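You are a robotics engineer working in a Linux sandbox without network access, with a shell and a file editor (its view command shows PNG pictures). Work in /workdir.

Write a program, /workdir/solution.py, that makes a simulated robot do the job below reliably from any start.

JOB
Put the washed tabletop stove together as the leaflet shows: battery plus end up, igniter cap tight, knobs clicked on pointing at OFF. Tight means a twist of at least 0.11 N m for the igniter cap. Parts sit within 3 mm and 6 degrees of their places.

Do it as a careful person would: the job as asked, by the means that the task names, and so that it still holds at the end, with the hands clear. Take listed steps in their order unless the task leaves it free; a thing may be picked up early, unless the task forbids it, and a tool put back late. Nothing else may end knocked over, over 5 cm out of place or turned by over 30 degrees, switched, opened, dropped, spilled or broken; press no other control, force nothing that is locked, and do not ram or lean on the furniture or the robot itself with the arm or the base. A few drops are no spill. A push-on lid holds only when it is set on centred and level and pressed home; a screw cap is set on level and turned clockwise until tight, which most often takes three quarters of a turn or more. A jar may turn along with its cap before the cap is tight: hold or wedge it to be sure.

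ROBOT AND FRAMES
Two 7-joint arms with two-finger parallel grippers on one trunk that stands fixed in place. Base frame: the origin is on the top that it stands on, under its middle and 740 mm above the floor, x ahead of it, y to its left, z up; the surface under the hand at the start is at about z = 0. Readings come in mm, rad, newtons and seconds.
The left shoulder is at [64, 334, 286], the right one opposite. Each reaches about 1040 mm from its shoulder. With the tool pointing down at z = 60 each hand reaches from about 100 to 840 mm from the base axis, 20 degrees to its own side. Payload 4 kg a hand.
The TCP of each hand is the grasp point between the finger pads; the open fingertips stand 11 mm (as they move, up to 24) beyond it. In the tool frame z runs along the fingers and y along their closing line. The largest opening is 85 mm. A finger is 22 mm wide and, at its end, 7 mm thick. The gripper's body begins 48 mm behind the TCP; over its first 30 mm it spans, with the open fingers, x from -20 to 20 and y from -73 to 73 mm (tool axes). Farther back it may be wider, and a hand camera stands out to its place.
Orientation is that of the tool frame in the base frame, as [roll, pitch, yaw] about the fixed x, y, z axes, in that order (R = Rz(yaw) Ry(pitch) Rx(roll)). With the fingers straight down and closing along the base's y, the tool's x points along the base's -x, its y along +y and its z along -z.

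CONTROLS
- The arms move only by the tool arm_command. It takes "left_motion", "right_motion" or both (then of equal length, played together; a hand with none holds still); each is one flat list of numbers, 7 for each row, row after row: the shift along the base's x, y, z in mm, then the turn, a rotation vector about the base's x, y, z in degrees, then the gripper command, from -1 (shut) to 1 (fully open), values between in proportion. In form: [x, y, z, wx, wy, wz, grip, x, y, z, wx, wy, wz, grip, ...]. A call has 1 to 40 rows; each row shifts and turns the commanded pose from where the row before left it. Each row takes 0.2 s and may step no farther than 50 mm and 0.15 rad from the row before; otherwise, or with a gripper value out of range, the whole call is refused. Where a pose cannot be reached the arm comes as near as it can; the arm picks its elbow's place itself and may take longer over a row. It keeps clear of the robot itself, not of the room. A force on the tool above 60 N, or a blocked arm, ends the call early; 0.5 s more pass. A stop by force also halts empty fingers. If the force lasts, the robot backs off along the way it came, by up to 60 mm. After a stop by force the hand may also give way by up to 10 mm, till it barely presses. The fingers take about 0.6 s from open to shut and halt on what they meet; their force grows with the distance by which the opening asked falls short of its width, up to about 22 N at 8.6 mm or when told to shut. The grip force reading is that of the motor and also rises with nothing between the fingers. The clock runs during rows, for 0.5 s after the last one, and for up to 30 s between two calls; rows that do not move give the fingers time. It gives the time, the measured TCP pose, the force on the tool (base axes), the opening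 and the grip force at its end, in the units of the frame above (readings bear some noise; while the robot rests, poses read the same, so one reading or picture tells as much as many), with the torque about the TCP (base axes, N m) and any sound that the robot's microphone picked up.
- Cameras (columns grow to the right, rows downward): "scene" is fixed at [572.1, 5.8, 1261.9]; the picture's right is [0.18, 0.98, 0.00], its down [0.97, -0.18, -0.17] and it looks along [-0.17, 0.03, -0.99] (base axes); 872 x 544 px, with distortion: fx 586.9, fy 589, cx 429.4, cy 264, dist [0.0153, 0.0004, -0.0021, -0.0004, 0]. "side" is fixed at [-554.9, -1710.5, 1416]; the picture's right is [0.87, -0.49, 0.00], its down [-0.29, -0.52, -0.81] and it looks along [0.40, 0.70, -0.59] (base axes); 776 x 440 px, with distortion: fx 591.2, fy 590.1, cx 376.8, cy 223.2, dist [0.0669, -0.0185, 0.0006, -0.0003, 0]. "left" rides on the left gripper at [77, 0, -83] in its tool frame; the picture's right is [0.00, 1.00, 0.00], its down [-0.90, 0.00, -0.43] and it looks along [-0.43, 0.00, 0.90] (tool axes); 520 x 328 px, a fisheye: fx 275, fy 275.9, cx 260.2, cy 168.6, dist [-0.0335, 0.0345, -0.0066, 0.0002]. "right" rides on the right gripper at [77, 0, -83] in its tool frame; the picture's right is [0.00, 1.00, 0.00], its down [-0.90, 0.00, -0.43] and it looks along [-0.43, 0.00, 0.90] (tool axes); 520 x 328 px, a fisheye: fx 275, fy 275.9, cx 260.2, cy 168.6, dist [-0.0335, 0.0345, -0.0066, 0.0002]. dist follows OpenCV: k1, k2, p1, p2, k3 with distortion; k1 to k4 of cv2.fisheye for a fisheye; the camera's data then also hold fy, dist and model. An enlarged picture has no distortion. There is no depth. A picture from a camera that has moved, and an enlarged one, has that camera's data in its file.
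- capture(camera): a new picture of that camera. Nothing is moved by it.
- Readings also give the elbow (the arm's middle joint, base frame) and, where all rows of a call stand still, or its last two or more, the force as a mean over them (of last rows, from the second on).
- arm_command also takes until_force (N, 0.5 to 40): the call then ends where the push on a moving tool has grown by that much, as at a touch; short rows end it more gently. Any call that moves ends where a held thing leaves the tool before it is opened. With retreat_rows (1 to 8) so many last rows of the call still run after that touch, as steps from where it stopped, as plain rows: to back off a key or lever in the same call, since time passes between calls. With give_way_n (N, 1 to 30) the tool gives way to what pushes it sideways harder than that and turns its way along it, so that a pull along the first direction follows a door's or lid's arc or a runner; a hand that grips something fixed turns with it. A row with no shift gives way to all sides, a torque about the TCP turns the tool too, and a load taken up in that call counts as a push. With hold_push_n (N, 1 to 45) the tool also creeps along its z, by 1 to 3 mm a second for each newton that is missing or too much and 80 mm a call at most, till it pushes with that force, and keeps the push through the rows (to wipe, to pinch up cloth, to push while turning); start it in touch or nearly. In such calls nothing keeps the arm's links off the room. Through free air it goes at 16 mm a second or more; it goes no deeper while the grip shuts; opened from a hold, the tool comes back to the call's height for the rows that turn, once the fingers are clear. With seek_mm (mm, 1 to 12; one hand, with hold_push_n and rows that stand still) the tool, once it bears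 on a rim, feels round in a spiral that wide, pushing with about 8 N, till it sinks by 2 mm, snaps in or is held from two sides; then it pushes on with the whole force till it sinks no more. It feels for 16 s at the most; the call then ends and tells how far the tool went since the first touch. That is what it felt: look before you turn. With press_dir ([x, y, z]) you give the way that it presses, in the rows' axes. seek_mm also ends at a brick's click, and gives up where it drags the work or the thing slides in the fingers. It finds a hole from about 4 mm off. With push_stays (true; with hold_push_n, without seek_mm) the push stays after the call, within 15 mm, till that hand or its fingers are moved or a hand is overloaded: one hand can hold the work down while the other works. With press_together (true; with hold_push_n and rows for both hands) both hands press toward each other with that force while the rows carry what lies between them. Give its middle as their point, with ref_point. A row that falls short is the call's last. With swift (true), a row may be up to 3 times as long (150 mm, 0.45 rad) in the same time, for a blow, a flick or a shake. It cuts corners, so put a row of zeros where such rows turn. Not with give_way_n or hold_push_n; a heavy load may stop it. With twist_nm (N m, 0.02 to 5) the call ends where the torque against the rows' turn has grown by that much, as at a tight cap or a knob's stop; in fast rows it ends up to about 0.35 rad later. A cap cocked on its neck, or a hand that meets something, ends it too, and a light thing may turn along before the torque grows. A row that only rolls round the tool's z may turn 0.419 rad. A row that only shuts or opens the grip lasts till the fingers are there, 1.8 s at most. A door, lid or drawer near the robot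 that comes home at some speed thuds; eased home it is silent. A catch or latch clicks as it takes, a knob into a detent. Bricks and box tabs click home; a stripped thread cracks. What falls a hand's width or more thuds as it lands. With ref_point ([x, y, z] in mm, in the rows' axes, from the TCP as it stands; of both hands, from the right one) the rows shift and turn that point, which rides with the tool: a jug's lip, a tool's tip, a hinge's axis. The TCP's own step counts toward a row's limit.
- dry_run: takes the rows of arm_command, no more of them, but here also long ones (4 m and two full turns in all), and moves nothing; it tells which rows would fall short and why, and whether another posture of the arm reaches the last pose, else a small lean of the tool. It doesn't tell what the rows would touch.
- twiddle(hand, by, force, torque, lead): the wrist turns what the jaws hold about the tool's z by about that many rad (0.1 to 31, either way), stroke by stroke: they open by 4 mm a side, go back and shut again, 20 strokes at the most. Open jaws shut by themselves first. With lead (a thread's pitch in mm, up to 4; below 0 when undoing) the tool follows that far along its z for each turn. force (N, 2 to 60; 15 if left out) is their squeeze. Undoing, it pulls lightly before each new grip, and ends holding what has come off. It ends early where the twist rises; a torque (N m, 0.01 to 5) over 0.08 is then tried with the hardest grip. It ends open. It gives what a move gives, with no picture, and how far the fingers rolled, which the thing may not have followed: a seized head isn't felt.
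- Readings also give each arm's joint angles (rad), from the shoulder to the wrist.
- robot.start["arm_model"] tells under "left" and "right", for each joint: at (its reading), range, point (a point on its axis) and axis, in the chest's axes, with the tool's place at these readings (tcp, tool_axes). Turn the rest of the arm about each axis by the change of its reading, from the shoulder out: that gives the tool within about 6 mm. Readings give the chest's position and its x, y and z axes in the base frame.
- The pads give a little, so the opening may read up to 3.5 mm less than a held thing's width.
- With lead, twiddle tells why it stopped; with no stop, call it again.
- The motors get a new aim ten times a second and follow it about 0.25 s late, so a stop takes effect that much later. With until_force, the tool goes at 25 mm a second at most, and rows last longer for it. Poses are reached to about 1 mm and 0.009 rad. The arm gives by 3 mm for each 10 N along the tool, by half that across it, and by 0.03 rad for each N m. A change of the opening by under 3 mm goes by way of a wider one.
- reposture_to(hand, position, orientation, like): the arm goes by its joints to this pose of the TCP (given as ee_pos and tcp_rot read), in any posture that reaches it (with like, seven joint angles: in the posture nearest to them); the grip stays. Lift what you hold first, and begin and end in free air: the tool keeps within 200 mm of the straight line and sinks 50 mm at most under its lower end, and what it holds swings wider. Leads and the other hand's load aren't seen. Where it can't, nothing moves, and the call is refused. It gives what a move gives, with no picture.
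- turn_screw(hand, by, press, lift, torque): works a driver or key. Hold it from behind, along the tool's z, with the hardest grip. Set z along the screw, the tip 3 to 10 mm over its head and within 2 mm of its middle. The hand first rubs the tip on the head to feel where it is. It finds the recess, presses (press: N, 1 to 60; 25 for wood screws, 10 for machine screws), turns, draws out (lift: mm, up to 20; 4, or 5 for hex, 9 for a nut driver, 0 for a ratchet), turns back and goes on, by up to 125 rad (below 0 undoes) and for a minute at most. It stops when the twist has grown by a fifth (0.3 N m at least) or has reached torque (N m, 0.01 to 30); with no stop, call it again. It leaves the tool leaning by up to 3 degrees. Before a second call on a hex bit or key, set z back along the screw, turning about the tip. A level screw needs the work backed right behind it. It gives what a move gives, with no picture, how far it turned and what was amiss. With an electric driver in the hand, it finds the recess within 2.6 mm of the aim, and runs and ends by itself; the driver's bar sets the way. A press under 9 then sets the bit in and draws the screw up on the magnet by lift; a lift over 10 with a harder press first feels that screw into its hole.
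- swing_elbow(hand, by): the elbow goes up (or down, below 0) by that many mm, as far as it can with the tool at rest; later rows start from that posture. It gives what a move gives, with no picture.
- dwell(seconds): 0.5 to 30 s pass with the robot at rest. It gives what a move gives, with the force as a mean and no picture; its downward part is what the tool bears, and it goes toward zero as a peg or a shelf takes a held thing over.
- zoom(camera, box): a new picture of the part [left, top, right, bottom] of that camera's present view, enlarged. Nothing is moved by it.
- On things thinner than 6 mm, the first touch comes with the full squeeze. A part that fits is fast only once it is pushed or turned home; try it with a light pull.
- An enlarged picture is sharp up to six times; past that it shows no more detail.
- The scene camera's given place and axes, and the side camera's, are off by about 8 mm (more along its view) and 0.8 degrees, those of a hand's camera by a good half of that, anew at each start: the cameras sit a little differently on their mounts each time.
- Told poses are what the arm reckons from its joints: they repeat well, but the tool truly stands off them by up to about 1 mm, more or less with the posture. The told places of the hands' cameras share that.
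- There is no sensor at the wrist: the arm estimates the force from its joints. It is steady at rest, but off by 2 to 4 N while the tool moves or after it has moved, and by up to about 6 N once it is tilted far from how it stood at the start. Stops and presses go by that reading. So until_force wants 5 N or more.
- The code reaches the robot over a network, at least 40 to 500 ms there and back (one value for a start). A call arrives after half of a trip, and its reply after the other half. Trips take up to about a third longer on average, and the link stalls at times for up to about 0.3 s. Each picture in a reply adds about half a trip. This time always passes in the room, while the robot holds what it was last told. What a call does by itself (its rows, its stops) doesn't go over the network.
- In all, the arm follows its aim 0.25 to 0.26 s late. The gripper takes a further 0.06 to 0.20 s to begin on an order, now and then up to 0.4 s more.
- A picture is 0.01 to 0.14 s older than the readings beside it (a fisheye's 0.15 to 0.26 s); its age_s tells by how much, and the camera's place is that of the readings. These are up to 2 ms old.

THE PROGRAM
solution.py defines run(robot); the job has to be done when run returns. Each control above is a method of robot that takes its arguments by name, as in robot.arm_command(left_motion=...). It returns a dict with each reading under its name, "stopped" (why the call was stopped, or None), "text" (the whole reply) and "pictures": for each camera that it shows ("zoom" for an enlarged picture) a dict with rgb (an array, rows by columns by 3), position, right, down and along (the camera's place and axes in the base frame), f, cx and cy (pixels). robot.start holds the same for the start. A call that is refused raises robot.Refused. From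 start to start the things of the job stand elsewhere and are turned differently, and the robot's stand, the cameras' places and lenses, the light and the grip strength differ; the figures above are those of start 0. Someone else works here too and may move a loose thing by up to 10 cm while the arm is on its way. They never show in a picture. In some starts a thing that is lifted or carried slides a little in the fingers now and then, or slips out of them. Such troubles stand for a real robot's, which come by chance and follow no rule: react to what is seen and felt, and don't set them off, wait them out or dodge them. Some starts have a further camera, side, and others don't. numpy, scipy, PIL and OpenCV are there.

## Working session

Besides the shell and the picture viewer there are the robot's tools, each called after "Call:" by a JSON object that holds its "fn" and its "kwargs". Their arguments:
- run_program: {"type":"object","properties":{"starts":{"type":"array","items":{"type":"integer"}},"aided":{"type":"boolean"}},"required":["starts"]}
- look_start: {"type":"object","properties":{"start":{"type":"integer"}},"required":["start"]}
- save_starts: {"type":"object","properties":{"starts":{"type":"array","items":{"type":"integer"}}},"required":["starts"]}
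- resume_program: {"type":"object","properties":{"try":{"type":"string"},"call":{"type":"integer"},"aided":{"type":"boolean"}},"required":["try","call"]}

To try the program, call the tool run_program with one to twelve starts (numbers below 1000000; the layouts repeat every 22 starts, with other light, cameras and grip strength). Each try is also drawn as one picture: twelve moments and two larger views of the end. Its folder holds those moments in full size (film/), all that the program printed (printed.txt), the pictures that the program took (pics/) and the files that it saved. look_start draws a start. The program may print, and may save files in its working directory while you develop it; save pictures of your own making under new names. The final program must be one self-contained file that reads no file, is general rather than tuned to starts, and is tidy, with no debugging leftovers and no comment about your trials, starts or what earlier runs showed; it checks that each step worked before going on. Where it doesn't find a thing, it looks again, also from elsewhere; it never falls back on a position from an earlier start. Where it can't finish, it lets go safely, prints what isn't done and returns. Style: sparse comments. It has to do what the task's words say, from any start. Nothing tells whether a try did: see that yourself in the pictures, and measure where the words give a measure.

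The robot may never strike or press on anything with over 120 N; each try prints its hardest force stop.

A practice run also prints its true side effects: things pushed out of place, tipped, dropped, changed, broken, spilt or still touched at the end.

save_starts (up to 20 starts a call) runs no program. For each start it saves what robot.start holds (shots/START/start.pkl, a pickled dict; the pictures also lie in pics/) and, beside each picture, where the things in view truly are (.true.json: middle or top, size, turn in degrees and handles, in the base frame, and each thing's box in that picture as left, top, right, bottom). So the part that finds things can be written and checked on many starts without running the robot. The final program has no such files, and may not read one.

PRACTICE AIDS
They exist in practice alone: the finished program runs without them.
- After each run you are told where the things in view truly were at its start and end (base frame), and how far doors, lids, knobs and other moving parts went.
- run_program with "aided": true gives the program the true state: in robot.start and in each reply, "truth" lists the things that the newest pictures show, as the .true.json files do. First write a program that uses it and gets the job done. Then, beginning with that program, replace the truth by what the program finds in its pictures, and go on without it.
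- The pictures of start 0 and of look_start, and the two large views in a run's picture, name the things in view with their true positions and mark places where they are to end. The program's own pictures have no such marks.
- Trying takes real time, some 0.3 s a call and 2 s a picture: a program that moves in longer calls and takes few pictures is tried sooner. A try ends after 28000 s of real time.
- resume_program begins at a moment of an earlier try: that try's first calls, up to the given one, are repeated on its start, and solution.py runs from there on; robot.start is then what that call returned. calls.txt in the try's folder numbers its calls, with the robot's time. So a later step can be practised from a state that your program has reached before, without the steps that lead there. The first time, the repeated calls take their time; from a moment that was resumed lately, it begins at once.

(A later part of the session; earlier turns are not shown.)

```bash
cd /workdir; cat dev/p2_vision.py
```

```text
# ---------------------------------------------------------------- vision

ON_LEVEL = (10, 10, 0.3, 0.01, 0.01, 10)
RAY_STEPS = np.array([2.5, 4.5, 7, 10, 13, 17, 21, 26, 31, 37, 43, 50, 58, 67, 77, 88, 100, 115, 135, 160])


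def ramp(value, low, high):
    return np.clip((value - low) / (high - low), 0, 1)


def colour_match(name, tone):
    """How well log colours, taken against the colour of the table nearby, match a named paint."""
    red, green, blue = (tone[..., i] for i in range(3))
    warm, yellow = red - green, green - blue
    return {
        'red': lambda: ramp(warm - yellow, 0.12, 0.26) * ramp(warm, -0.06, 0.02),
        'green': lambda: ramp(yellow - warm, 0.06, 0.14) * ramp(warm, -0.02, -0.07) * ramp(yellow, -0.25, -0.1),
        'bare': lambda: ramp(yellow - warm, 0.4, 0.2),
        'brass': lambda: ramp(yellow, 0.1, 0.3) * ramp(warm, 0.25, 0.1),
        'dark': lambda: ramp(red, -0.35, -0.65) * ramp(warm + yellow, 0.05, -0.15),
        'glossy': lambda: (0.3 + 0.7 * ramp(red, -0.35, -0.65)) * ramp(warm + yellow, 0.05, -0.15),
        'pale': lambda: ramp(warm, 0.2, -0.05) * ramp(green, -1, -0.6),
        'grey': lambda: ramp(warm + yellow, -0.1, -0.3) * ramp(green, -0.8, -0.5),
        'mirror': lambda: 0.4 + 0.6 * ramp(warm + yellow, -0.1, -0.3),
        'table': lambda: ramp(np.hypot(warm, yellow), 0.24, 0.14),
    }[name]()


def directions(log_picture):
    """Edge normals as unit vectors of the doubled angle, fading where the picture is flat."""
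    gx, gy = (cv2.Sobel(log_picture, cv2.CV_32F, *d, scale=1 / 8) for d in ((1, 0), (0, 1)))
    ones = np.ones(3, np.float32)
    xx, yy, xy = (gx * gx) @ ones, (gy * gy) @ ones, (gx * gy) @ ones
    return np.dstack([xx - yy, 2 * xy]) / (xx + yy + 0.07 ** 2)[..., None]


def doubled(normals):
    return np.stack([normals[..., 0] ** 2 - normals[..., 1] ** 2, 2 * normals[..., 0] * normals[..., 1]], -1)


def sample(picture, pixels):
    grid = np.atleast_2d(pixels.astype(np.float32).reshape(len(pixels), -1, 2))
    values = cv2.remap(picture, grid, None, cv2.INTER_LINEAR, borderMode=cv2.BORDER_REPLICATE)
    return values.reshape(*pixels.shape[:-1], -1)


def shaded(points, eye, balls, margin=0):
    """Which points lie behind a ball as seen from eye."""
    balls = np.reshape(balls, (-1, 4))
    rays = (points - eye) / norm(points - eye, axis=1, keepdims=True)
    along = np.maximum(rays @ (balls[:, :3] - eye).T, 0)
    return (((balls[:, :3] - eye) ** 2).sum(1) - along ** 2 < (balls[:, 3] + margin) ** 2).any(1)


class View:
    """An enlarged picture, which is free of distortion. Fingers and the balls of arms may hide parts of it."""

    def __init__(self, camera, picture, holder, fingers=(), balls=()):
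        self.camera, self.holder, self.fingers, self.balls = camera, holder, list(fingers), balls
        self.f, self.centre = picture['f'], np.array([picture['cx'], picture['cy']])
        self.rgb = cv2.GaussianBlur(picture['rgb'].astype(np.float32), (0, 0), 0.7)
        self.size = np.array(self.rgb.shape[1::-1])
        self.tone = np.log(self.rgb + 12)
        self.tone -= self.table_tones(cv2.resize(self.tone, None, fx=0.2, fy=0.2, interpolation=cv2.INTER_AREA))

    def table_tones(self, tones):
        hue = tones[..., :2] - tones[..., 1:]
        wood = ((hue > [0.14, 0.1]) & (hue < [0.6, 0.7])).all(2)
        if wood.mean() > 0.08:
            self.camera.table_tone = np.median(tones[wood], 0)
        usual = self.camera.table_tone
        weight = (norm(hue - (usual[:2] - usual[1:]), axis=2) < 0.13).astype(np.float32)
        local = (cv2.GaussianBlur((tones - usual) * weight[..., None], (0, 0), 6)
                 / (cv2.GaussianBlur(weight, (0, 0), 6)[..., None] + 0.02))
        return cv2.resize(usual + local, tuple(self.size.tolist()))

    @property
    def pose(self):
        return self.holder @ self.camera.mount

    def project(self, points):
        q = carried(inv(self.pose), points)
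        return q[..., :2] / np.maximum(q[..., 2:], 1) * self.f + self.centre

    def normals(self, points, tangents):
        along = self.project(points + 0.1 * tangents) - self.project(points)
        return along[..., ::-1] * [1, -1] / (norm(along, axis=-1, keepdims=True) + 1e-9)

    def inside(self, points, margin=4):
        pixels = self.project(points)
        return ((pixels > margin) & (pixels < self.size - 1 - margin)).all(-1)

    def scale(self, point):
        """Pixels for each mm at that point."""
        return self.f / max(30, carried(inv(self.pose), point)[2])

    def onto_level(self, points, z):
        eye = self.pose[:3, 3]
        return eye + (points - eye) * (z - eye[2]) / (points[..., 2:] - eye[2])

    def unhidden(self, points, things):
        towards = self.pose[:3, 3] - points
        towards /= norm(towards, axis=1, keepdims=True)
        probes = points[:, None] + towards[:, None] * RAY_STEPS[:, None]
        free = np.ones(probes.shape[:2], bool)
        for thing in things:
            near = (norm(probes - thing.middle(), axis=2) < thing.shape.reach) & free.all(1, keepdims=True)
            if near.any():
                free[near] = thing.distance(probes[near]) > (1.5 if thing.kind == 'fingers' else -0.25)
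        return free.all(1)

    def own_edges(self, thing, marks=True):
        eye = carried(inv(thing.pose), self.pose[:3, 3])
        edges = moved_edges(thing.pose, thing.shape.edges(eye, marks))
        return edges[self.unhidden(edges[:, :3], [thing])]

    def in_sight(self, points, others=()):
        seen = self.inside(points) & ~shaded(points, self.pose[:3, 3], self.balls)
        seen[seen] = self.unhidden(points[seen], [*self.fingers, *others])
        return seen

    def shows(self, paint, points):
        return colour_match(paint, sample(self.tone, self.project(points))).mean(-1)

    def edge_offsets(self, edges, reach):
        """For each model edge point: how many pixels off the nearest clear edge lies, and how clear it is."""
        pixels, normals = self.project(edges[:, :3]), self.normals(edges[:, :3], edges[:, 3:])
        steps = np.arange(-reach - 1.5, reach + 1.6, 0.5)
        line = pixels[:, None] + normals[:, None] * steps[:, None]
        sideways = (normals[:, ::-1] * [1, -1])[:, None]
        left, middle, right = (sample(self.rgb, line + k * sideways) for k in (-1, 0, 1))
        profile = (left + middle + right) / 3
        slope = norm(profile[:, 2:] - profile[:, :-2], axis=2)
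        across = norm(right - left, axis=2)[:, 2:-2] / 2
        inner, steps = slope[:, 1:-1], steps[2:-2]
        peaks = (inner >= slope[:, :-2]) & (inner > slope[:, 2:]) & (across < 0.55 * inner + 1)
        clear = peaks * ramp(inner / (profile[:, 2:-2].mean(2) + 40), 0.025, 0.25) ** 0.5
        rows, best = np.arange(len(edges)), (clear * np.exp(-0.7 * (steps / reach) ** 2)).argmax(1)
        a, b, c = (slope[rows, best + k] for k in range(3))
        return steps[best] + 0.25 * np.clip((a - c) / (a - 2 * b + c - 1e-9), -1, 1), clear[rows, best], normals


def fit(views, things, spread, slack, others=(), camera_spread=(1e-4,) * 6, frame=None):
    """Moves the things as one, and the camera on its mount, till their edges lie on the pictures' edges.

    The spreads tell how unsure each of the frame's six freedoms is; slack is how many mm the edges may be off.
    """
    prior = 1 / np.r_[spread, camera_spread].astype(float) ** 2
    origin = shift(*things[0].pose[:3, 3]) if frame is None else frame
    total, seen = np.zeros(12), {}
    for stage, share in enumerate((1, 0.6, 0.35, 0.15, 0)):
        rows = []
        for view in views:
            if stage in (0, 3):
                parts = [(t, view.own_edges(t)) for t in things]
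                seen[view] = moved_edges(inv(origin), np.vstack(
                    [e[view.in_sight(e[:, :3], [o for o in (*things, *others) if o is not t])] for t, e in parts]))
            edges = moved_edges(origin, seen[view])
            if len(edges) < 8:
                continue
            reach = max(2.0, share * slack * view.scale(edges[:, :3].mean(0)))
            offsets, clear, normals = view.edge_offsets(edges, reach)
            q = carried(inv(view.pose), edges[:, :3])
            local = np.c_[normals, -(normals * q[:, :2]).sum(1) / q[:, 2]] * view.f / q[:, 2:]
            pull = local @ view.pose[:3, :3].T @ origin[:3, :3]
            rows.append(np.c_[pull, np.radians(np.cross(seen[view][:, :3], pull)),
                              -local, -np.radians(np.cross(q, local)), offsets, clear, np.full(len(q), reach)])
        if not rows:
            return
        rows = np.vstack(rows)
        jacobian, (offsets, clear, reach) = rows[:, :12], rows[:, 12:].T
        step = np.zeros(12)
        for i in range(6):
            weights = 0.15 * clear / (1 + ((offsets - jacobian @ step) / np.maximum(1, reach * 0.7 ** i)) ** 2) ** 2
            step = np.linalg.solve(jacobian.T * weights @ jacobian + np.diag(prior),
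                                   jacobian.T * weights @ offsets - prior * total)
        total += step
        motion = origin @ nudged(shift(), step[:6]) @ inv(origin)
        origin = motion @ origin
        for t in things:
            t.pose = motion @ t.pose
        views[0].camera.mount = views[0].camera.mount @ nudged(shift(), step[6:])


def appraise(view, thing, others=()):
    """From 0 to 1, how well the picture shows the thing in its pose."""
    edges = view.own_edges(thing)
    edges = edges[view.unhidden(edges[:, :3], others)]
    seen = view.in_sight(edges[:, :3])
    if seen.sum() < 20:
        return 0.0
    allowed = max(1.0, 0.45 * view.scale(thing.middle()))
    offsets, clear, _ = view.edge_offsets(edges[seen], allowed + 0.5)
    score = np.mean(ramp(clear, 0, 0.4) * (abs(offsets) < allowed)) * ramp(seen.mean(), 0.1, 0.45)
    for name, points in thing.shape.paints:
        points = carried(thing.pose, points)
        points = points[view.in_sight(points, [thing, *others])]
        if len(points):
            score *= 0.15 + 0.85 * ramp(view.shows(name, points), 0.1, 0.65)
    return float(score)


class Level:
    """The picture laid flat on a level plane round a point."""

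    def __init__(self, view, middle, extent):
        self.view, self.middle = view, middle
        self.cell = max(0.7, extent / 290)
        self.half = int(extent / self.cell)
        to_base = np.array([[self.cell, 0, middle[0] - self.half * self.cell],
                            [0, self.cell, middle[1] - self.half * self.cell], [0, 0, middle[2]], [0, 0, 1]])
        lens = np.array([[view.f, 0, view.centre[0]], [0, view.f, view.centre[1]], [0, 0, 1]])
        smooth = cv2.GaussianBlur(view.tone, (0, 0), 0.5 * self.cell * view.scale(middle))
        self.tone = cv2.warpPerspective(smooth, lens @ inv(view.pose)[:3] @ to_base, (2 * self.half + 1,) * 2,
                                        flags=cv2.INTER_LINEAR | cv2.WARP_INVERSE_MAP)
        self.directions = cv2.split(directions(self.tone))
        self.paint = lru_cache(None)(lambda name: colour_match(name, self.tone))

    def correlate(self, picture, points, weights):
        cells = np.round((self.view.onto_level(points, self.middle[2]) - self.middle)[:, :2] / self.cell).astype(int)
        size = min(abs(cells).max(), self.half)
        cells = np.clip(cells, -size, size) + size
        kernel = np.zeros((2 * size + 1,) * 2, np.float32)
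        np.add.at(kernel, (cells[:, 1], cells[:, 0]), weights / len(points))
        return cv2.filter2D(picture, -1, kernel, borderType=cv2.BORDER_CONSTANT)

    def likely_places(self, thing, reach):
        """Poses, shifted by up to reach, in which the thing's rims and paints match, with how well they do."""
        edges = self.view.own_edges(thing, marks=False)
        along = np.subtract(*(self.view.onto_level(edges[:, :3] + k * edges[:, 3:], self.middle[2]) for k in (0.1, 0)))
        wanted = -doubled(along / (norm(along, axis=1, keepdims=True) + 1e-9))
        match = np.maximum(sum(self.correlate(self.directions[i], edges[:, :3], wanted[:, i]) for i in (0, 1)), 0)
        for name, points in thing.shape.paints:
            points = carried(thing.pose, points)
            points = points[self.view.unhidden(points, [thing])]
            if len(points):
                match *= 0.3 + 0.7 * self.correlate(self.paint(name), points, 1.0)
        match = cv2.GaussianBlur(match, (0, 0), 0.7)
        peaks = np.argwhere((match == cv2.dilate(match, np.ones((9, 9), np.uint8))) & (match > 0.14))
        offsets = (peaks[:, ::-1] - self.half) * self.cell
        return [(match[tuple(peak)], shift(*offset) @ thing.pose) for peak, offset in zip(peaks, offsets)
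                if abs(offset).max() <= reach]


def best_poses(view, poses, edges, paints=(), blur=0.4):
    """The poses sorted by how well these edges and paints show in them; blur is in mm."""
    poses = np.array(poses)

    def placed(points, origin=1):
        return points @ poses[:, :3, :3].transpose(0, 2, 1) + origin * poses[:, None, :3, 3]

    points = placed(edges[:, :3])
    wanted = doubled(view.normals(points, placed(edges[:, 3:], 0)))
    found = cv2.GaussianBlur(directions(view.tone), (0, 0), max(0.3, blur * view.scale(points[0].mean(0))))
    scores = ((sample(found, view.project(points)) * wanted).sum(2) * view.inside(points)).mean(1)
    for name, spots in paints:
        scores += 0.5 * view.shows(name, placed(spots))
    return poses[np.argsort(-scores)]


def find(view, kind, poses, reach, count=1, others=(), spread=ON_LEVEL, plausible=bool):
    """Things of that kind near any of these poses, the best first."""
    levels, places, found = {}, [], []
    for guess in (Thing(kind, pose) for pose in poses):
        middle = np.r_[guess.middle()[:2], np.median(view.own_edges(guess, marks=False)[:, 2])]
        key = tuple(np.round(middle / 12))
        if key not in levels:
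            levels[key] = Level(view, middle, reach + guess.shape.reach)
        places += levels[key].likely_places(guess, reach)
    guesses = (Thing(kind, pose) for _, pose in sorted(places, key=lambda place: -place[0])[:150])
    for thing in islice(filter(plausible, guesses), count + 1 + min(len(poses), 6)):
        shape = thing.shape
        if len(shape.marks):
            rims_only = Thing(kind, thing.pose, Shape(shape.tubes, rims=[shape.rims]))
            fit([view], [rims_only], spread, 2.5, others)
            turned = [rims_only.pose @ turn('z', a) for a in range(360)]
            thing.pose = best_poses(view, turned, shape.marks, shape.mark_paints)[0]
        fit([view], [thing], spread, 2.5, others)
        thing.score, thing.view = appraise(view, thing, others), view
        found.append(thing)
    return sorted(found, key=lambda t: -t.score)


class Camera:
    """The scene camera, or the one that rides on an arm."""

    def __init__(self, robot, name, arms, arm=None):
        self.robot, self.name, self.arms, self.arm = robot, name, arms, arm
        picture = robot.start['pictures'][name]
        self.f, self.centre = picture['f'], np.array([picture['cx'], picture['cy']])
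        self.size = np.array(picture['rgb'].shape[1::-1])
        axes = Rotation.from_matrix(np.transpose([picture['right'], picture['down'], picture['along']])).as_matrix()
        self.mount = inv(self.holder()) @ pose_of(picture['position'], axes)
        self.table_tone = np.log(np.float32([150, 108, 76]))

    def holder(self):
        return self.arm.tool if self.arm else shift()

    def pixels(self, points, holder=None):
        q = carried(inv((self.holder() if holder is None else holder) @ self.mount), points)
        aside = norm(q[:, :2], axis=1, keepdims=True) + 1e-9
        spread = np.arctan2(aside, q[:, 2:]) if self.arm else aside / np.maximum(q[:, 2:], 1)
        return self.centre + self.f * spread * q[:, :2] / aside

    def look(self, points):
        pixels = self.pixels(points)
        return self.zoom(pixels.min(0), pixels.max(0))

    def zoom(self, low, high):
        limit = self.centre * [0.12, 0] if self.arm else 0
        low = np.clip(low, limit, self.size - limit - 60)
        high = np.clip(high, low + 60, self.size - limit)
        picture = self.robot.zoom(camera=self.name, box=[int(v) for v in (*low, *high)])['pictures']['zoom']
        fingers = [Thing('fingers', self.arm.tool, finger_shape(self.arm.opening))] if self.arm else []
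        balls = np.vstack([arm.balls() for arm in self.arms if arm is not self.arm])
        return View(self, picture, self.holder(), fingers, balls)
```

```bash
cd /workdir; cat dev/p3_arm.py
```

```text
# ---------------------------------------------------------------- arms

UPPER_ARM, FOREARM, WRIST = 420.8, 314.3, 309.5
JOINT_LIMITS = np.array([2.95, 2.1, 2.95, 2.5, 2.95, 2.0, 2.98])
ROW_MM, ROW_DEGREES = 45, 8.4
Route = namedtuple('Route', 'legs swept')


class Trouble(Exception):
    pass


def heading_of(tool):
    """The bearing of the hand's camera side."""
    return bearing(tool[:3, 1]) + 90


def between(a, b, mm=ROW_MM, degrees=ROW_DEGREES):
    """Poses after a up to b, no farther apart than the given steps."""
    step = step_between(a, b)
    count = int(np.ceil(max(norm(step[:3]) / mm, norm(step[3:]) / degrees, 1e-6)))
    return [nudged(a, step * (i + 1) / count) for i in range(count)]


def gap_between(balls, others):
    return (norm(balls[:, None, :3] - others[:, :3], axis=2) - balls[:, 3:] - others[:, 3]).min()


class Arm:
    """One arm: its kinematics, its readings and its rows. Joint angles have the same signs on both sides."""

    def __init__(self, robot, readings, name):
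        self.robot, self.readings, self.name = robot, readings, name
        self.side = 1 if name == 'left' else -1
        self.signs = np.array([-1, 1, 1, 1, 1, 1, 1] if name == 'left' else [1, 1, -1, 1, -1, 1, -1])
        self.shoulder = np.array([60, 330 * self.side, 285.8])
        self.width = 85

    def reading(self, name):
        return np.array(self.readings[f'{self.name}_{name}'], float)

    @property
    def tool(self):
        return pose_of(self.reading('ee_pos'), Rotation.from_euler('xyz', self.reading('tcp_rot')).as_matrix())

    @property
    def joints(self):
        return self.reading('joint angles') * self.signs

    @property
    def opening(self):
        return float(np.clip(self.reading('opening'), 0, 85))

    def to_wrist(self, tool):
        return tool[:3, 3] - WRIST * tool[:3, 2] - self.shoulder

    def polar_pose(self, azimuth, radius, z, twist=0):
        return shift(*self.shoulder[:2], z) @ turn('z', azimuth) @ shift(radius) @ turn('z', twist) @ DOWN

    def posture(self, tool):
        """Joint angles with the elbow on top."""
        w = self.to_wrist(tool)
        bend = np.arccos(np.clip((w @ w - UPPER_ARM ** 2 - FOREARM ** 2) / (2 * UPPER_ARM * FOREARM), -1, 1))
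        pitch = (np.arctan2(norm(w[:2]), w[2])
                 - np.arctan2(FOREARM * np.sin(bend), UPPER_ARM + FOREARM * np.cos(bend)))
        rest = turn('y', -np.degrees(pitch + bend)) @ turn('z', -bearing(w)) @ tool @ turn('z', 180)
        roll = wrap(bearing(rest[:3, 2]), 180)
        rest = turn('z', -roll) @ rest
        return np.array([np.radians(bearing(w)), pitch, 0, bend, np.radians(roll),
                         np.arctan2(rest[0, 2], rest[2, 2]), np.arctan2(rest[1, 0], rest[1, 1])])

    def strain(self, tool):
        """0 for an easy pose, rising to 1 at the end of what the joints allow."""
        q = self.posture(tool)
        twist = abs(wrap(heading_of(tool) - np.degrees(q[0])))
        return max(0, (abs(q[0]) - 1.8) / 0.7, (0.25 - q[1]) / 0.17, (q[3] - 2.3) / 0.18, (0.8 - q[3]) / 0.5,
                   (abs(q[4]) - 0.6) / 0.8, (abs(q[5]) - 1.7) / 0.25, (twist - 110) / 52, (abs(q[6]) - 2.3) / 0.55)

    def chain(self, q):
        """Elbow, wrist, tool pose and Jacobian."""
        frame, points, axes = shift(*self.shoulder), [], []
        for angle, axis, length in zip(np.degrees(q), 'zyzyzyz', (0, 0, UPPER_ARM, 0, FOREARM, 0, WRIST)):
            points.append(frame[:3, 3])
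            axes.append(frame[:3, 'xyz'.index(axis)])
            frame = frame @ turn(axis, angle) @ shift(z=length)
        jacobian = np.c_[np.cross(axes, frame[:3, 3] - np.array(points)), np.degrees(axes)].T
        return points[3], points[5], frame @ turn('z', 180), jacobian

    def follow(self, q, goal):
        """The joint angles that a row leads to: the arm moves its joints as little as it can."""
        for gain in (0.5, 1, 1):
            _, _, tool, jacobian = self.chain(q)
            q = q + gain * np.linalg.lstsq(jacobian, step_between(tool, goal), rcond=None)[0]
        return q

    def link_balls(self, q):
        elbow, wrist, _, _ = self.chain(q)
        return np.vstack([np.linspace([*self.shoulder, 62], [*elbow, 62], 8)[1:],
                          np.linspace([*elbow, 56], [*wrist, 52], 7)[1:]])

    def balls(self):
        return np.vstack([self.link_balls(self.joints), carried(self.tool, hand_balls(round(self.opening)))])

    def call(self, control, **arguments):
        self.readings.update({'heard': '', **getattr(self.robot, control)(**arguments)})
        return self.readings['stopped']

    def rows(self, steps, **options):
        """Plays the steps and returns why they were stopped, if they were."""
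        for i in range(0, len(steps), 40):
            motion = [float(v) for step in steps[i:i + 40] for v in (*step, self.width / 42.5 - 1)]
            stopped = self.call('arm_command', **{f'{self.name}_motion': motion}, **options)
            if stopped:
                return stopped
        return None

    def glide(self, *goals, mm=ROW_MM, rest=0, **options):
        poses = [self.tool]
        for goal in goals:
            poses += between(poses[-1], goal, mm)
        return self.rows([step_between(a, b) for a, b in zip(poses, poses[1:])] + [np.zeros(6)] * rest, **options)

    def grip(self, width):
        self.width = width
        self.rows([np.zeros(6)])

    def roll(self, degrees):
        """Turns the hand clockwise about its own axis."""
        count = int(abs(degrees) / ROW_DEGREES) + 1
        return self.rows([np.r_[0, 0, 0, self.tool[:3, 2] * degrees / count]] * count)

    def reposture(self, tool):
        return self.call('reposture_to', hand=self.name, position=tool[:3, 3].tolist(),
                         orientation=Rotation.from_matrix(tool[:3, :3]).as_euler('xyz').tolist(),
                         like=(self.posture(tool) * self.signs).tolist())


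class Room:
    """What stands in the way. Outside the area that the things span there may be walls, or clutter on the right."""

    def __init__(self):
        self.things = []
        pole = [(-160 * t, 0, 0, 22, 60 + 610 * t, 150 + 610 * t) for t in np.linspace(0, 1, 9)]
        bracket = [(x, 0, 0, r, 0, 122) for x, r in ((-75, 38), (-35, 34), (0, 48), (45, 34))]
        self.mast = Thing('mast', shift(), Shape(pole + bracket + [(-140, 0, 0, 75, 700, 960)]))
        self.pillars = Thing('pillars', shift(), Shape([(60, y, 0, 52, 0, 345) for y in (-330, 330)]))
        self.parked = {side: Thing('upper arm', shift(60, 330 * side), Shape(
            [(0, side * z / 4, 0, 60, 225 + z, 325 + z) for z in range(0, 400, 50)])) for side in (-1, 1)}
        self.place_walls(0)

    def of_kind(self, kind):
        return [t for t in self.things if t.kind == kind]

    def tall_things(self, arm):
        return [self.mast, self.parked[-arm.side]] + self.of_kind('leaflet')

    def place_walls(self, margin):
        points = np.vstack([(600, 402), (0, -402)]
                           + [carried(t.pose, t.shape.edges()[:, :3])[:, :2] + margin for t in self.things])
        self.corner, self.right_edge = points.max(0), points[:, 1].min() - 2 * margin

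    def gap(self, balls, skip=(), among=None):
        gaps = [(self.corner - balls[:, :2] - balls[:, 3:]).min()]
        for t in among or [self.mast, self.pillars] + self.things:
            near = balls[norm(balls[:, :3] - t.middle(), axis=1) - balls[:, 3] < t.shape.reach + 25]
            if len(near) and t not in skip:
                gaps.append((t.distance(near[:, :3]) - near[:, 3]).min())
        return min(gaps)

    def columns(self, skip=()):
        """Upright cylinders (x, y, radius, top) that cover everything."""
        columns = [self.mast.shape.tubes[:, [0, 1, 3, 5]], self.pillars.shape.tubes[:, [0, 1, 3, 5]],
                   [(300, self.right_edge - 10040, 10000, 140)]]
        for t in self.things:
            if t.kind in ('stove', 'leaflet'):
                x0, x1, y0, y1 = t.shape.boxes[0, 1:5]
                grid = product(np.linspace(x0 + 15, x1 - 15, 10), np.linspace(y0 + 15, y1 - 15, 10))
                tops = carried(t.pose, [(x, y, t.shape.height, 22) for x, y in grid])
                columns.append(tops[:, [0, 1, 3, 2]])
            elif t not in skip:
                top = carried(t.pose, [(0, 0, 0), (0, 0, t.shape.height)])[:, 2].max()
                lying = np.sin(np.radians(tilt_of(t.pose)))
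                columns.append([(*t.middle()[:2], t.shape.radius + lying * t.shape.height / 2,
                                 top + lying * t.shape.radius)])
        return np.vstack(columns)


def load_balls(shape, pose):
    """Balls that cover the footprint of a held part."""
    size = min(shape.radius, 9)
    rings = [around(r, z, int(r / 3) + 1) for r in np.arange(shape.radius - size, -0.1, -28)
             for z in {size, max(size, shape.height - size)}]
    return carried(pose, np.insert(np.vstack(rings), 3, size, axis=1))


def headroom(balls, columns, margin):
    """How far the balls are above the columns that come within the margin of them."""
    near = norm(balls[:, None, :2] - columns[:, :2], axis=2) < balls[:, 3:] + columns[:, 2] + margin
    return np.where(near, balls[:, 2:3] - balls[:, 3:] - columns[:, 3], 1e3).min()


def arc(arm, start, goal, cruise):
    """Tool poses that take the wrist round the shoulder, at the cruise radius if there is one.

    This way the last joint never winds up.
    """
    ends = []
    for tool in (start, goal):
        w, heading = arm.to_wrist(tool), heading_of(tool)
        lean = step_between(DOWN, turn('z', -heading) @ tool)[3:]
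        ends.append(np.r_[bearing(w), norm(w[:2]), tool[2, 3], wrap(heading - bearing(w)), lean])
    stops = np.linspace(*ends, 8)[[0, 1, 6, 7] if cruise else [0, 7]]
    stops[1:-1, 1] = cruise
    poses = [start]
    for a, b in zip(stops, stops[1:]):
        change = b - a
        length = np.hypot(np.radians(change[0]) * (a[1] + b[1]) / 2, change[1])
        count = int(max(length / 36, np.hypot(change[0] + change[3], norm(change[4:])) / 8)) + 1
        for azimuth, radius, z, twist, *lean in np.linspace(a, b, count + 1)[1:]:
            tool = turn('z', azimuth + twist) @ nudged(DOWN, np.r_[0, 0, 0, lean])
            tool[:3, 3] = *(arm.polar_pose(azimuth, radius, 0)[:2, 3] + WRIST * tool[:2, 2]), z
            poses.append(tool)
    return poses


def plan_route(room, arm, q, start, goal, balls, skip=()):
    """The lowest free way for the balls that ride on the tool.

    Gives legs of poses, with the elbow to be put back on top between them, and the space swept; or None.
    """
    columns, options = room.columns(skip), []
    tall = columns[:, 3] > 270
    for cruise in (0, 290, 350, 410, 470, 530):
        poses = arc(arm, start, goal, cruise)
        margins = np.clip([min(apart(p, start), apart(p, goal)) for p in poses], 2, 22)
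        lifts = [max(0, 18 - headroom(carried(p, balls), columns[~tall], m)) for p, m in zip(poses, margins)]
        z = np.array([p[2, 3] for p in poses])
        needed, index = z + lifts, np.arange(len(z))
        heights = np.max([z] + [needed[i] - 25 * np.maximum(abs(index - i) - 1, 0) for i in np.nonzero(lifts)[0]], 0)
        poses = [shift(z=h - p[2, 3]) @ p for p, h in zip(poses, heights)]
        options.append((heights.max() + 8 * len(poses), [start] + poses + [goal]))
        if not any(lifts) and len(poses) < 5:
            break
    for _, poses in sorted(options, key=lambda option: option[0]):
        poses = [p for a, b in zip(poses, poses[1:]) if not np.allclose(a, b, atol=1e-4) for p in between(a, b)]
        route = rehearse(room, arm, q, poses or [goal], balls)
        if route:
            return route
    return None


def rehearse(room, arm, q, poses, balls):
    fixed = room.tall_things(arm)

    def gap(spheres, obstacles):
        return room.gap(spheres, among=obstacles)

    def sound(angles, tool):
        elbow, _, reached, _ = arm.chain(angles)
        return (norm(step_between(reached, tool)) < 1 and (abs(angles) < JOINT_LIMITS).all() and angles[3] > 0.15
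                and gap(arm.link_balls(angles), fixed) > least_arm
                and norm(elbow - arm.chain(arm.posture(tool))[0]) < 170 and abs(angles[2]) < 1.4)

    least_arm = min(5, gap(arm.link_balls(q), fixed) - 2)
    least_hand = min(2, gap(carried(arm.chain(q)[2], balls), fixed + [room.pillars]) - 2)
    legs, swept = [[]], []
    for tool in poses:
        after = arm.follow(q, tool)
        if not sound(after, tool):
            after = arm.follow(arm.posture(arm.chain(q)[2]), tool)
            legs.append([])
            if not sound(after, tool) or after[1] < 0.03 or len(legs) > 6:
                return None
        if gap(carried(tool, balls), fixed + [room.pillars]) < least_hand:
            return None
        q = after
        legs[-1].append(tool)
        swept += [arm.link_balls(q), carried(tool, balls[balls[:, 3] > 12])]
    return Route(legs, np.vstack(swept))
```

```bash
cd /workdir; cat dev/p4_scene.py
```

```text
# ---------------------------------------------------------------- getting about and finding things

COUNTS = {'drip pan': 2, 'burner head': 2, 'flame ring': 2, 'burner cap': 2, 'pan support': 2, 'wok ring': 1,
          'igniter cap': 1, 'bezel': 2, 'knob': 2, 'holder': 1, 'battery': 1}
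CELLS = np.array([(x, y, 10.0) for x in range(-30, 700, 35) for y in range(-800, 840, 35)])


def resting_poses(kind, spot):
    """Groups of poses in which the part may rest on the table; only the battery has more than one."""
    if kind != 'battery':
        return [[spot]]
    lying = [spot @ turn('z', a) @ shift(-25, 0, 7) @ turn('y', 90) for a in range(0, 360, 24)]
    return [[spot], [spot @ shift(z=50) @ DOWN], lying]


def surroundings(thing, margin):
    """Points that enclose the thing."""
    shape = thing.shape
    return carried(thing.pose, np.vstack([around(shape.radius + margin, z, 16) for z in (0, shape.height)]
                                         + [[(0, 0, -margin), (0, 0, shape.height + margin)]]))


def clash(a, b):
    """Whether two sightings cannot both be true."""
    if {a.kind, b.kind} == {'battery', 'holder'}:
        return False
    if 'stove' in (a.kind, b.kind):
        return min(a.distance(b.middle()), b.distance(a.middle())) < 0
    return norm(a.middle() - b.middle()) < 0.85 * (a.shape.tubes[0, 3] + b.shape.tubes[0, 3]) + 4


class Workplace:
    def __init__(self, robot):
        self.robot, self.readings, self.room = robot, dict(robot.start), Room()
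        self.arms = [Arm(robot, self.readings, name) for name in ('left', 'right')]
        self.scene = Camera(robot, 'scene', self.arms)
        self.cameras = {arm: Camera(robot, arm.name, self.arms, arm) for arm in self.arms}
        self.unseen = np.ones(len(CELLS), bool)
        self.stove, self.area, self.calibrated = None, None, []

    def follow(self, arm, legs):
        for i, leg in enumerate(legs):
            stopped = (i and arm.reposture(arm.tool)) or (leg and arm.glide(*leg, rest=2))
            if stopped:
                raise Trouble(f'the {arm.name} arm was stopped: {stopped}')

    def route(self, arm, goal, load=None):
        balls = hand_balls(round(max(arm.width, arm.opening)))
        if load:
            balls = np.vstack([balls, load_balls(load.shape, inv(arm.tool) @ load.pose)])
        return plan_route(self.room, arm, arm.joints, arm.tool, goal, balls, [load])

    def travel(self, arm, goal, load=None):
        route = self.route(arm, goal, load)
        if not route:
            raise Trouble(f'the {arm.name} arm finds no free way')
        self.clear_away(self.other(arm), route.swept)
        self.follow(arm, route.legs)

    def other(self, arm):
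        return self.arms[arm is self.arms[0]]

    def clear_away(self, arm, space):
        """Parks the arm away from the space that the other one needs."""
        def room_left(q, tool):
            return gap_between(np.vstack([arm.link_balls(q)[2:], carried(tool, hand_balls(round(arm.width)))]), space)

        now = room_left(arm.joints, arm.tool)
        if now > 45:
            return
        spots = [arm.polar_pose(arm.side * azimuth, radius, z) for azimuth in range(-30, 91, 10)
                 for radius, z in ((300, 190), (400, 200), (520, 200))]
        rated = [(min(room_left(arm.posture(spot), spot), 110) - 0.04 * apart(spot, arm.tool), spot) for spot in spots]
        for gap, spot in sorted(rated, key=lambda pair: -pair[0]):
            route = gap > now + 5 and self.route(arm, spot)
            if route and gap_between(route.swept, self.other(arm).balls()) > min(20, now):
                return self.follow(arm, route.legs)
        if now < 5:
            raise Trouble(f'the {arm.name} arm is in the way')

    def untangle(self):
        """Brings an arm whose shoulder starts bent backwards into the usual posture."""
        for arm in self.arms:
            if arm.joints[1] < 0:
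                azimuth = bearing(arm.to_wrist(arm.tool))
                arm.reposture(arm.polar_pose(azimuth, 400, 300, 0.5 * wrap(heading_of(arm.tool) - azimuth)))

    def missing(self, trust=0.5):
        return [kind for kind, count in COUNTS.items()
                if sum(t.score >= trust for t in self.room.of_kind(kind)) < count]

    def note(self, thing):
        """Adds a sighting, unless better ones speak against it."""
        things = self.room.things
        rivals = [t for t in things if t.kind != 'leaflet' and not t.fitted and clash(t, thing)]
        kin = sorted((t for t in self.room.of_kind(thing.kind) if t not in rivals), key=lambda t: t.score)
        if len(kin) >= COUNTS[thing.kind]:
            rivals.append(kin[0])
        if all(t.score < thing.score for t in rivals):
            things[:] = [t for t in things if t not in rivals] + [thing]

    def take_in(self, view, trust):
        middle = view.onto_level(carried(view.pose, np.r_[(view.size / 2 - view.centre) / view.f, 1]), 0)
        reach = min(430, 0.55 * view.size.max() / view.scale(middle))
        if not self.stove:
            self.find_stove(view, shift(*middle), reach)
        for kind in self.missing(0.7):
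            for thing in self.find_loose(view, kind, middle, reach, COUNTS[kind]):
                if 0.3 < thing.score < 0.75:
                    thing = max([thing, *self.find_loose(view, kind, thing.middle(), 12)], key=lambda t: t.score)
                if thing.score >= trust:
                    self.note(thing)
        if self.area is None:
            self.room.place_walls(25 if self.calibrated else 0)

    def find_loose(self, view, kind, near, reach, count=1, others=()):
        others = others or self.room.of_kind('stove')
        found = [self.in_holder(view, thing) for poses in resting_poses(kind, shift(*near[:2]))
                 for thing in find(view, kind, poses, reach, count, others,
                                   plausible=lambda guess: reach < 30 or self.on_table(view, guess))]
        return sorted(found, key=lambda t: -t.score)

    def on_table(self, view, thing):
        ring = around(thing.shape.reach + 6, 0, 36) + thing.middle() * [1, 1, 0]
        ring = ring[view.in_sight(ring, [thing, self.room.mast, self.room.pillars, *self.room.of_kind('stove')])]
        return len(ring) > 5 and view.shows('table', ring) > 0.35

    def in_holder(self, view, thing):
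        """A battery that stands in its holder stands a little higher."""
        for holder in self.room.of_kind('holder') if thing.kind == 'battery' else ():
            if abs(thing.pose[2, 2]) > 0.9 and apart(holder.pose, thing.pose) < 8:
                thing.pose = shift(*(view.onto_level(thing.middle(), 29) - thing.middle())) @ thing.pose
                fit([view], [thing], ON_LEVEL, 1, [holder])
                thing.score = appraise(view, thing, [holder])
        return thing

    def find_stove(self, view, near, reach):
        for burner in find(view, 'burner', [near], reach, 2):
            if burner.score > 0.55 and not self.stove:
                wide = view.camera.look(around(300, DECK) + burner.pose[:3, 3])
                poses = [burner.pose @ turn('z', a) @ shift(-x, -y) for x, y in BURNERS for a in np.arange(0, 360, 0.5)]
                stove = Thing('stove', best_poses(wide, poses, SHAPES['stove'].marks[::2], blur=1)[0])
                fit([wide], [stove], (10, 10, 8, 0.01, 0.01, 5), 5)
                if appraise(wide, stove) > 0.62:
                    stove.score, stove.view, self.stove = 9, wide, stove
                    self.room.things[:] = [t for t in self.room.things if not clash(t, stove)] + [stove]

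    def find_leaflet(self):
        """The leaflet leans back behind the stove; if it isn't seen, it may be anywhere there."""
        back = carried(self.stove.pose, self.stove.shape.marks[:, :3])[:, 0].max()
        poses = [shift(back + x, self.stove.pose[1, 3] + y) @ turn('z', yaw) @ turn('y', -60)
                 for x, y, yaw in product(range(0, 140, 5), range(-70, 71, 5), np.arange(-7.5, 8, 1.5))]
        edges = SHAPES['leaflet'].marks
        view = self.scene.look(np.vstack([carried(pose, edges[:, :3]) for pose in poses[::97]]))
        options = [Thing('leaflet', pose) for pose in best_poses(view, poses, edges[::2], blur=2.5)[:40:5]]
        for option in options:
            fit([view], [option], (10, 10, 2, 0.1, 0.5, 3), 6)
            option.score, option.view = appraise(view, option, [self.stove]), view
        best = max(options, key=lambda option: option.score)
        self.room.things += [best] if best.score > 0.55 else [
            Thing('leaflet', shift(back + x, self.stove.pose[1, 3] + y) @ turn('y', -60))
            for x, y in product((15, 100), (-20, 20))]
        self.room.place_walls(0)

    def open_cells(self, balls):
        """The cells of the table that the scene camera sees past the robot."""
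        fixed = [(*t[:2], z, t[3]) for t in (*self.room.mast.shape.tubes, *self.room.pillars.shape.tubes)
                 for z in np.arange(t[4] + t[3] / 2, t[5], t[3])]
        pixels = self.scene.pixels(CELLS)
        return (((pixels > 8) & (pixels < self.scene.size - 8)).all(1)
                & ~shaded(CELLS, self.scene.mount[:3, 3], np.vstack([fixed, *balls]), 8))

    def scan(self, done, trust, width=800):
        """Takes enlarged scene pictures of what hasn't been seen yet."""
        pixels, visible = self.scene.pixels(CELLS), self.open_cells([arm.balls() for arm in self.arms])
        per_mm = self.scene.f / self.scene.mount[2, 3]
        half = width / 2 * per_mm * self.scene.size / self.scene.size[0]
        covers = (abs(pixels[:, None] - pixels) < half - 45 * per_mm).all(2)
        while not done():
            gains = covers @ (self.unseen * visible * self.promise())
            best = gains.argmax()
            if gains[best] < 1.5:
                return
            self.take_in(self.scene.zoom(pixels[best] - half, pixels[best] + half), trust)
            self.unseen &= ~(covers[best] & visible)

    def promise(self):
        """How likely each cell is to hold a part: they lie near one another."""
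        spots = [t.middle() for t in self.room.things if t.kind != 'leaflet'] or [CELLS.mean(0)]
        nearest = norm(CELLS[:, None] - np.array(spots), axis=2).min(1)
        free = np.all([t.distance(CELLS) > 15 for t in (self.room.mast, self.room.pillars, *self.room.things)], 0)
        return free * (0.1 + ramp(nearest, 380, 180))

    def look_from_elsewhere(self, trust):
        """Moves the arm that uncovers most for the scene camera, or sees most with its own."""
        wanted, options = self.unseen * self.promise(), []
        for arm, azimuth, radius, twist in product(self.arms, range(-90, 91, 15), (350, 480), (0, -140, 140)):
            tool = arm.polar_pose(arm.side * azimuth, radius, 230, twist)
            balls = [arm.link_balls(arm.posture(tool)), carried(tool, hand_balls(85)), self.other(arm).balls()]
            pixels = self.cameras[arm].pixels(CELLS, tool) / self.cameras[arm].size
            own = ((pixels > [0.16, 0.42]) & (pixels < [0.84, 0.92])).all(1) & (arm in self.calibrated)
            gain = wanted @ (own | self.open_cells(balls))
            options.append((gain * (1 - abs(twist) / 700), wanted @ own, own, arm, tool))
        for gain, own_gain, own, arm, tool in sorted(options, key=lambda option: -option[0]):
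            if gain > 0.3 and self.room.gap(carried(tool, hand_balls(85))) > 10 and self.route(arm, tool):
                arm.width = 85
                self.travel(arm, tool)
                if own_gain > 0.3:
                    self.take_in(self.cameras[arm].zoom((0, 70), self.cameras[arm].size), trust)
                    self.unseen &= ~own
                return True
        return False

    def survey(self, done):
        for trust, width in ((0.6, 800), (0.5, 560)):
            for _ in range(8):
                self.scan(done, trust, width)
                if done() or not self.look_from_elsewhere(trust):
                    break
            if done():
                return True
            self.unseen[:] = True
        return False

    def calibrate(self, arm):
        """Finds how the hand's camera sits, and the stove's exact pose, from three views of a burner."""
        camera, options, views = self.cameras[arm], [], []
        for burner in BURNERS:
            x, y, _ = carried(self.stove.pose, [*burner, 0])
            azimuth = bearing(np.array([x, y]) - arm.shoulder[:2])
            first = 1 if wrap(heading_of(arm.tool) - azimuth) > 0 else -1
            tools = [shift(x, y, z) @ turn('z', azimuth + first * twist) @ DOWN
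                     for z, twist in ((170, 95), (150, 0), (150, -85))]
            gap = min(self.room.gap(carried(tool, hand_balls(85))) for tool in tools)
            options.append((max(map(arm.strain, tools)) + ramp(gap, 20, 0) + apart(tools[0], arm.tool) / 4000, tools))
        arm.width = 85
        for tool in min(options, key=lambda option: option[0])[1]:
            if self.route(arm, tool):
                self.travel(arm, tool)
                views.append(camera.zoom(camera.size * [0.17, 0.12], camera.size * [0.83, 1]))
        if len(views) < 2:
            return
        stove = Thing('stove', self.stove.pose.copy())
        stove.pose[2, 3] = 0
        spot = min((stove.pose @ shift(*burner) for burner in BURNERS), key=lambda pose: apart(pose, arm.tool))
        sightings = [(view, b.pose[:2, 3]) for view in views for b in find(view, 'burner', [spot], 55,
                     spread=(10, 10, 8, 0.01, 0.01, 0.01))[:1] if b.score > 0.4]
        if len(sightings) < 2:
            return
        terms = np.vstack([np.c_[np.eye(2), -view.holder[:2, :2]] for view, _ in sightings])
        solved = np.linalg.lstsq(terms, np.concatenate([xy for _, xy in sightings]), rcond=None)[0]
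        stove.pose = shift(*(solved[:2] - spot[:2, 3])) @ stove.pose
        told, camera.mount = camera.mount, shift(*solved[2:]) @ camera.mount
        for slack in (7, 4, 2):
            fit(views, [stove], (10, 10, 0.01, 0.01, 0.01, 2), slack, camera_spread=(5, 5, 7, 0.5, 0.5, 0.5))
        if min(appraise(view, stove) for view in views) < 0.4:
            camera.mount = told
            return
        if not self.calibrated:
            self.align_scene(stove.pose)
        self.calibrated.append(arm)

    def align_scene(self, stove_pose):
        """Corrects the scene camera by the stove's true pose, and with it all that it has found."""
        before = self.scene.mount
        pivot, seen = stove_pose[:3, 3] - before[:3, 3], self.stove.pose[:3, 3] - before[:3, 3]
        tip = np.degrees(np.cross(seen, pivot) / norm(seen) / norm(pivot))
        self.scene.mount = nudged(before, np.r_[pivot * (1 - norm(seen) / norm(pivot)), tip])
        self.stove.pose = stove_pose
        for slack in (6, 3):
            fit([self.stove.view], [self.stove], (1e-3,) * 6, slack, camera_spread=(8, 8, 12, 0.8, 0.8, 0.8))
        for thing in self.room.things:
            if thing is not self.stove and thing.view:
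                height, upright = thing.middle()[2], turn('z', -yaw_of(thing.pose)) @ thing.pose
                thing.pose = self.scene.mount @ inv(before) @ thing.pose
                middle = thing.view.onto_level(thing.middle(), height)
                thing.pose = turn('z', yaw_of(thing.pose)) @ upright
                thing.pose = shift(*(middle - thing.middle())) @ thing.pose

    def find_everything(self):
        self.untangle()
        if not self.survey(lambda: self.stove):
            raise Trouble('the stove is not to be seen')
        self.find_leaflet()
        for arm in self.arms * 2:
            if arm not in self.calibrated:
                self.scan(lambda: not self.missing(0.7), 0.6)
                self.calibrate(arm)
        if not self.calibrated:
            raise Trouble('the hand cameras do not show the stove')
        self.room.place_walls(25)
        self.survey(lambda: not self.missing())
        self.area = cv2.convexHull(np.float32([t.middle()[:2] for t in self.room.things if t.kind != 'leaflet']))
```

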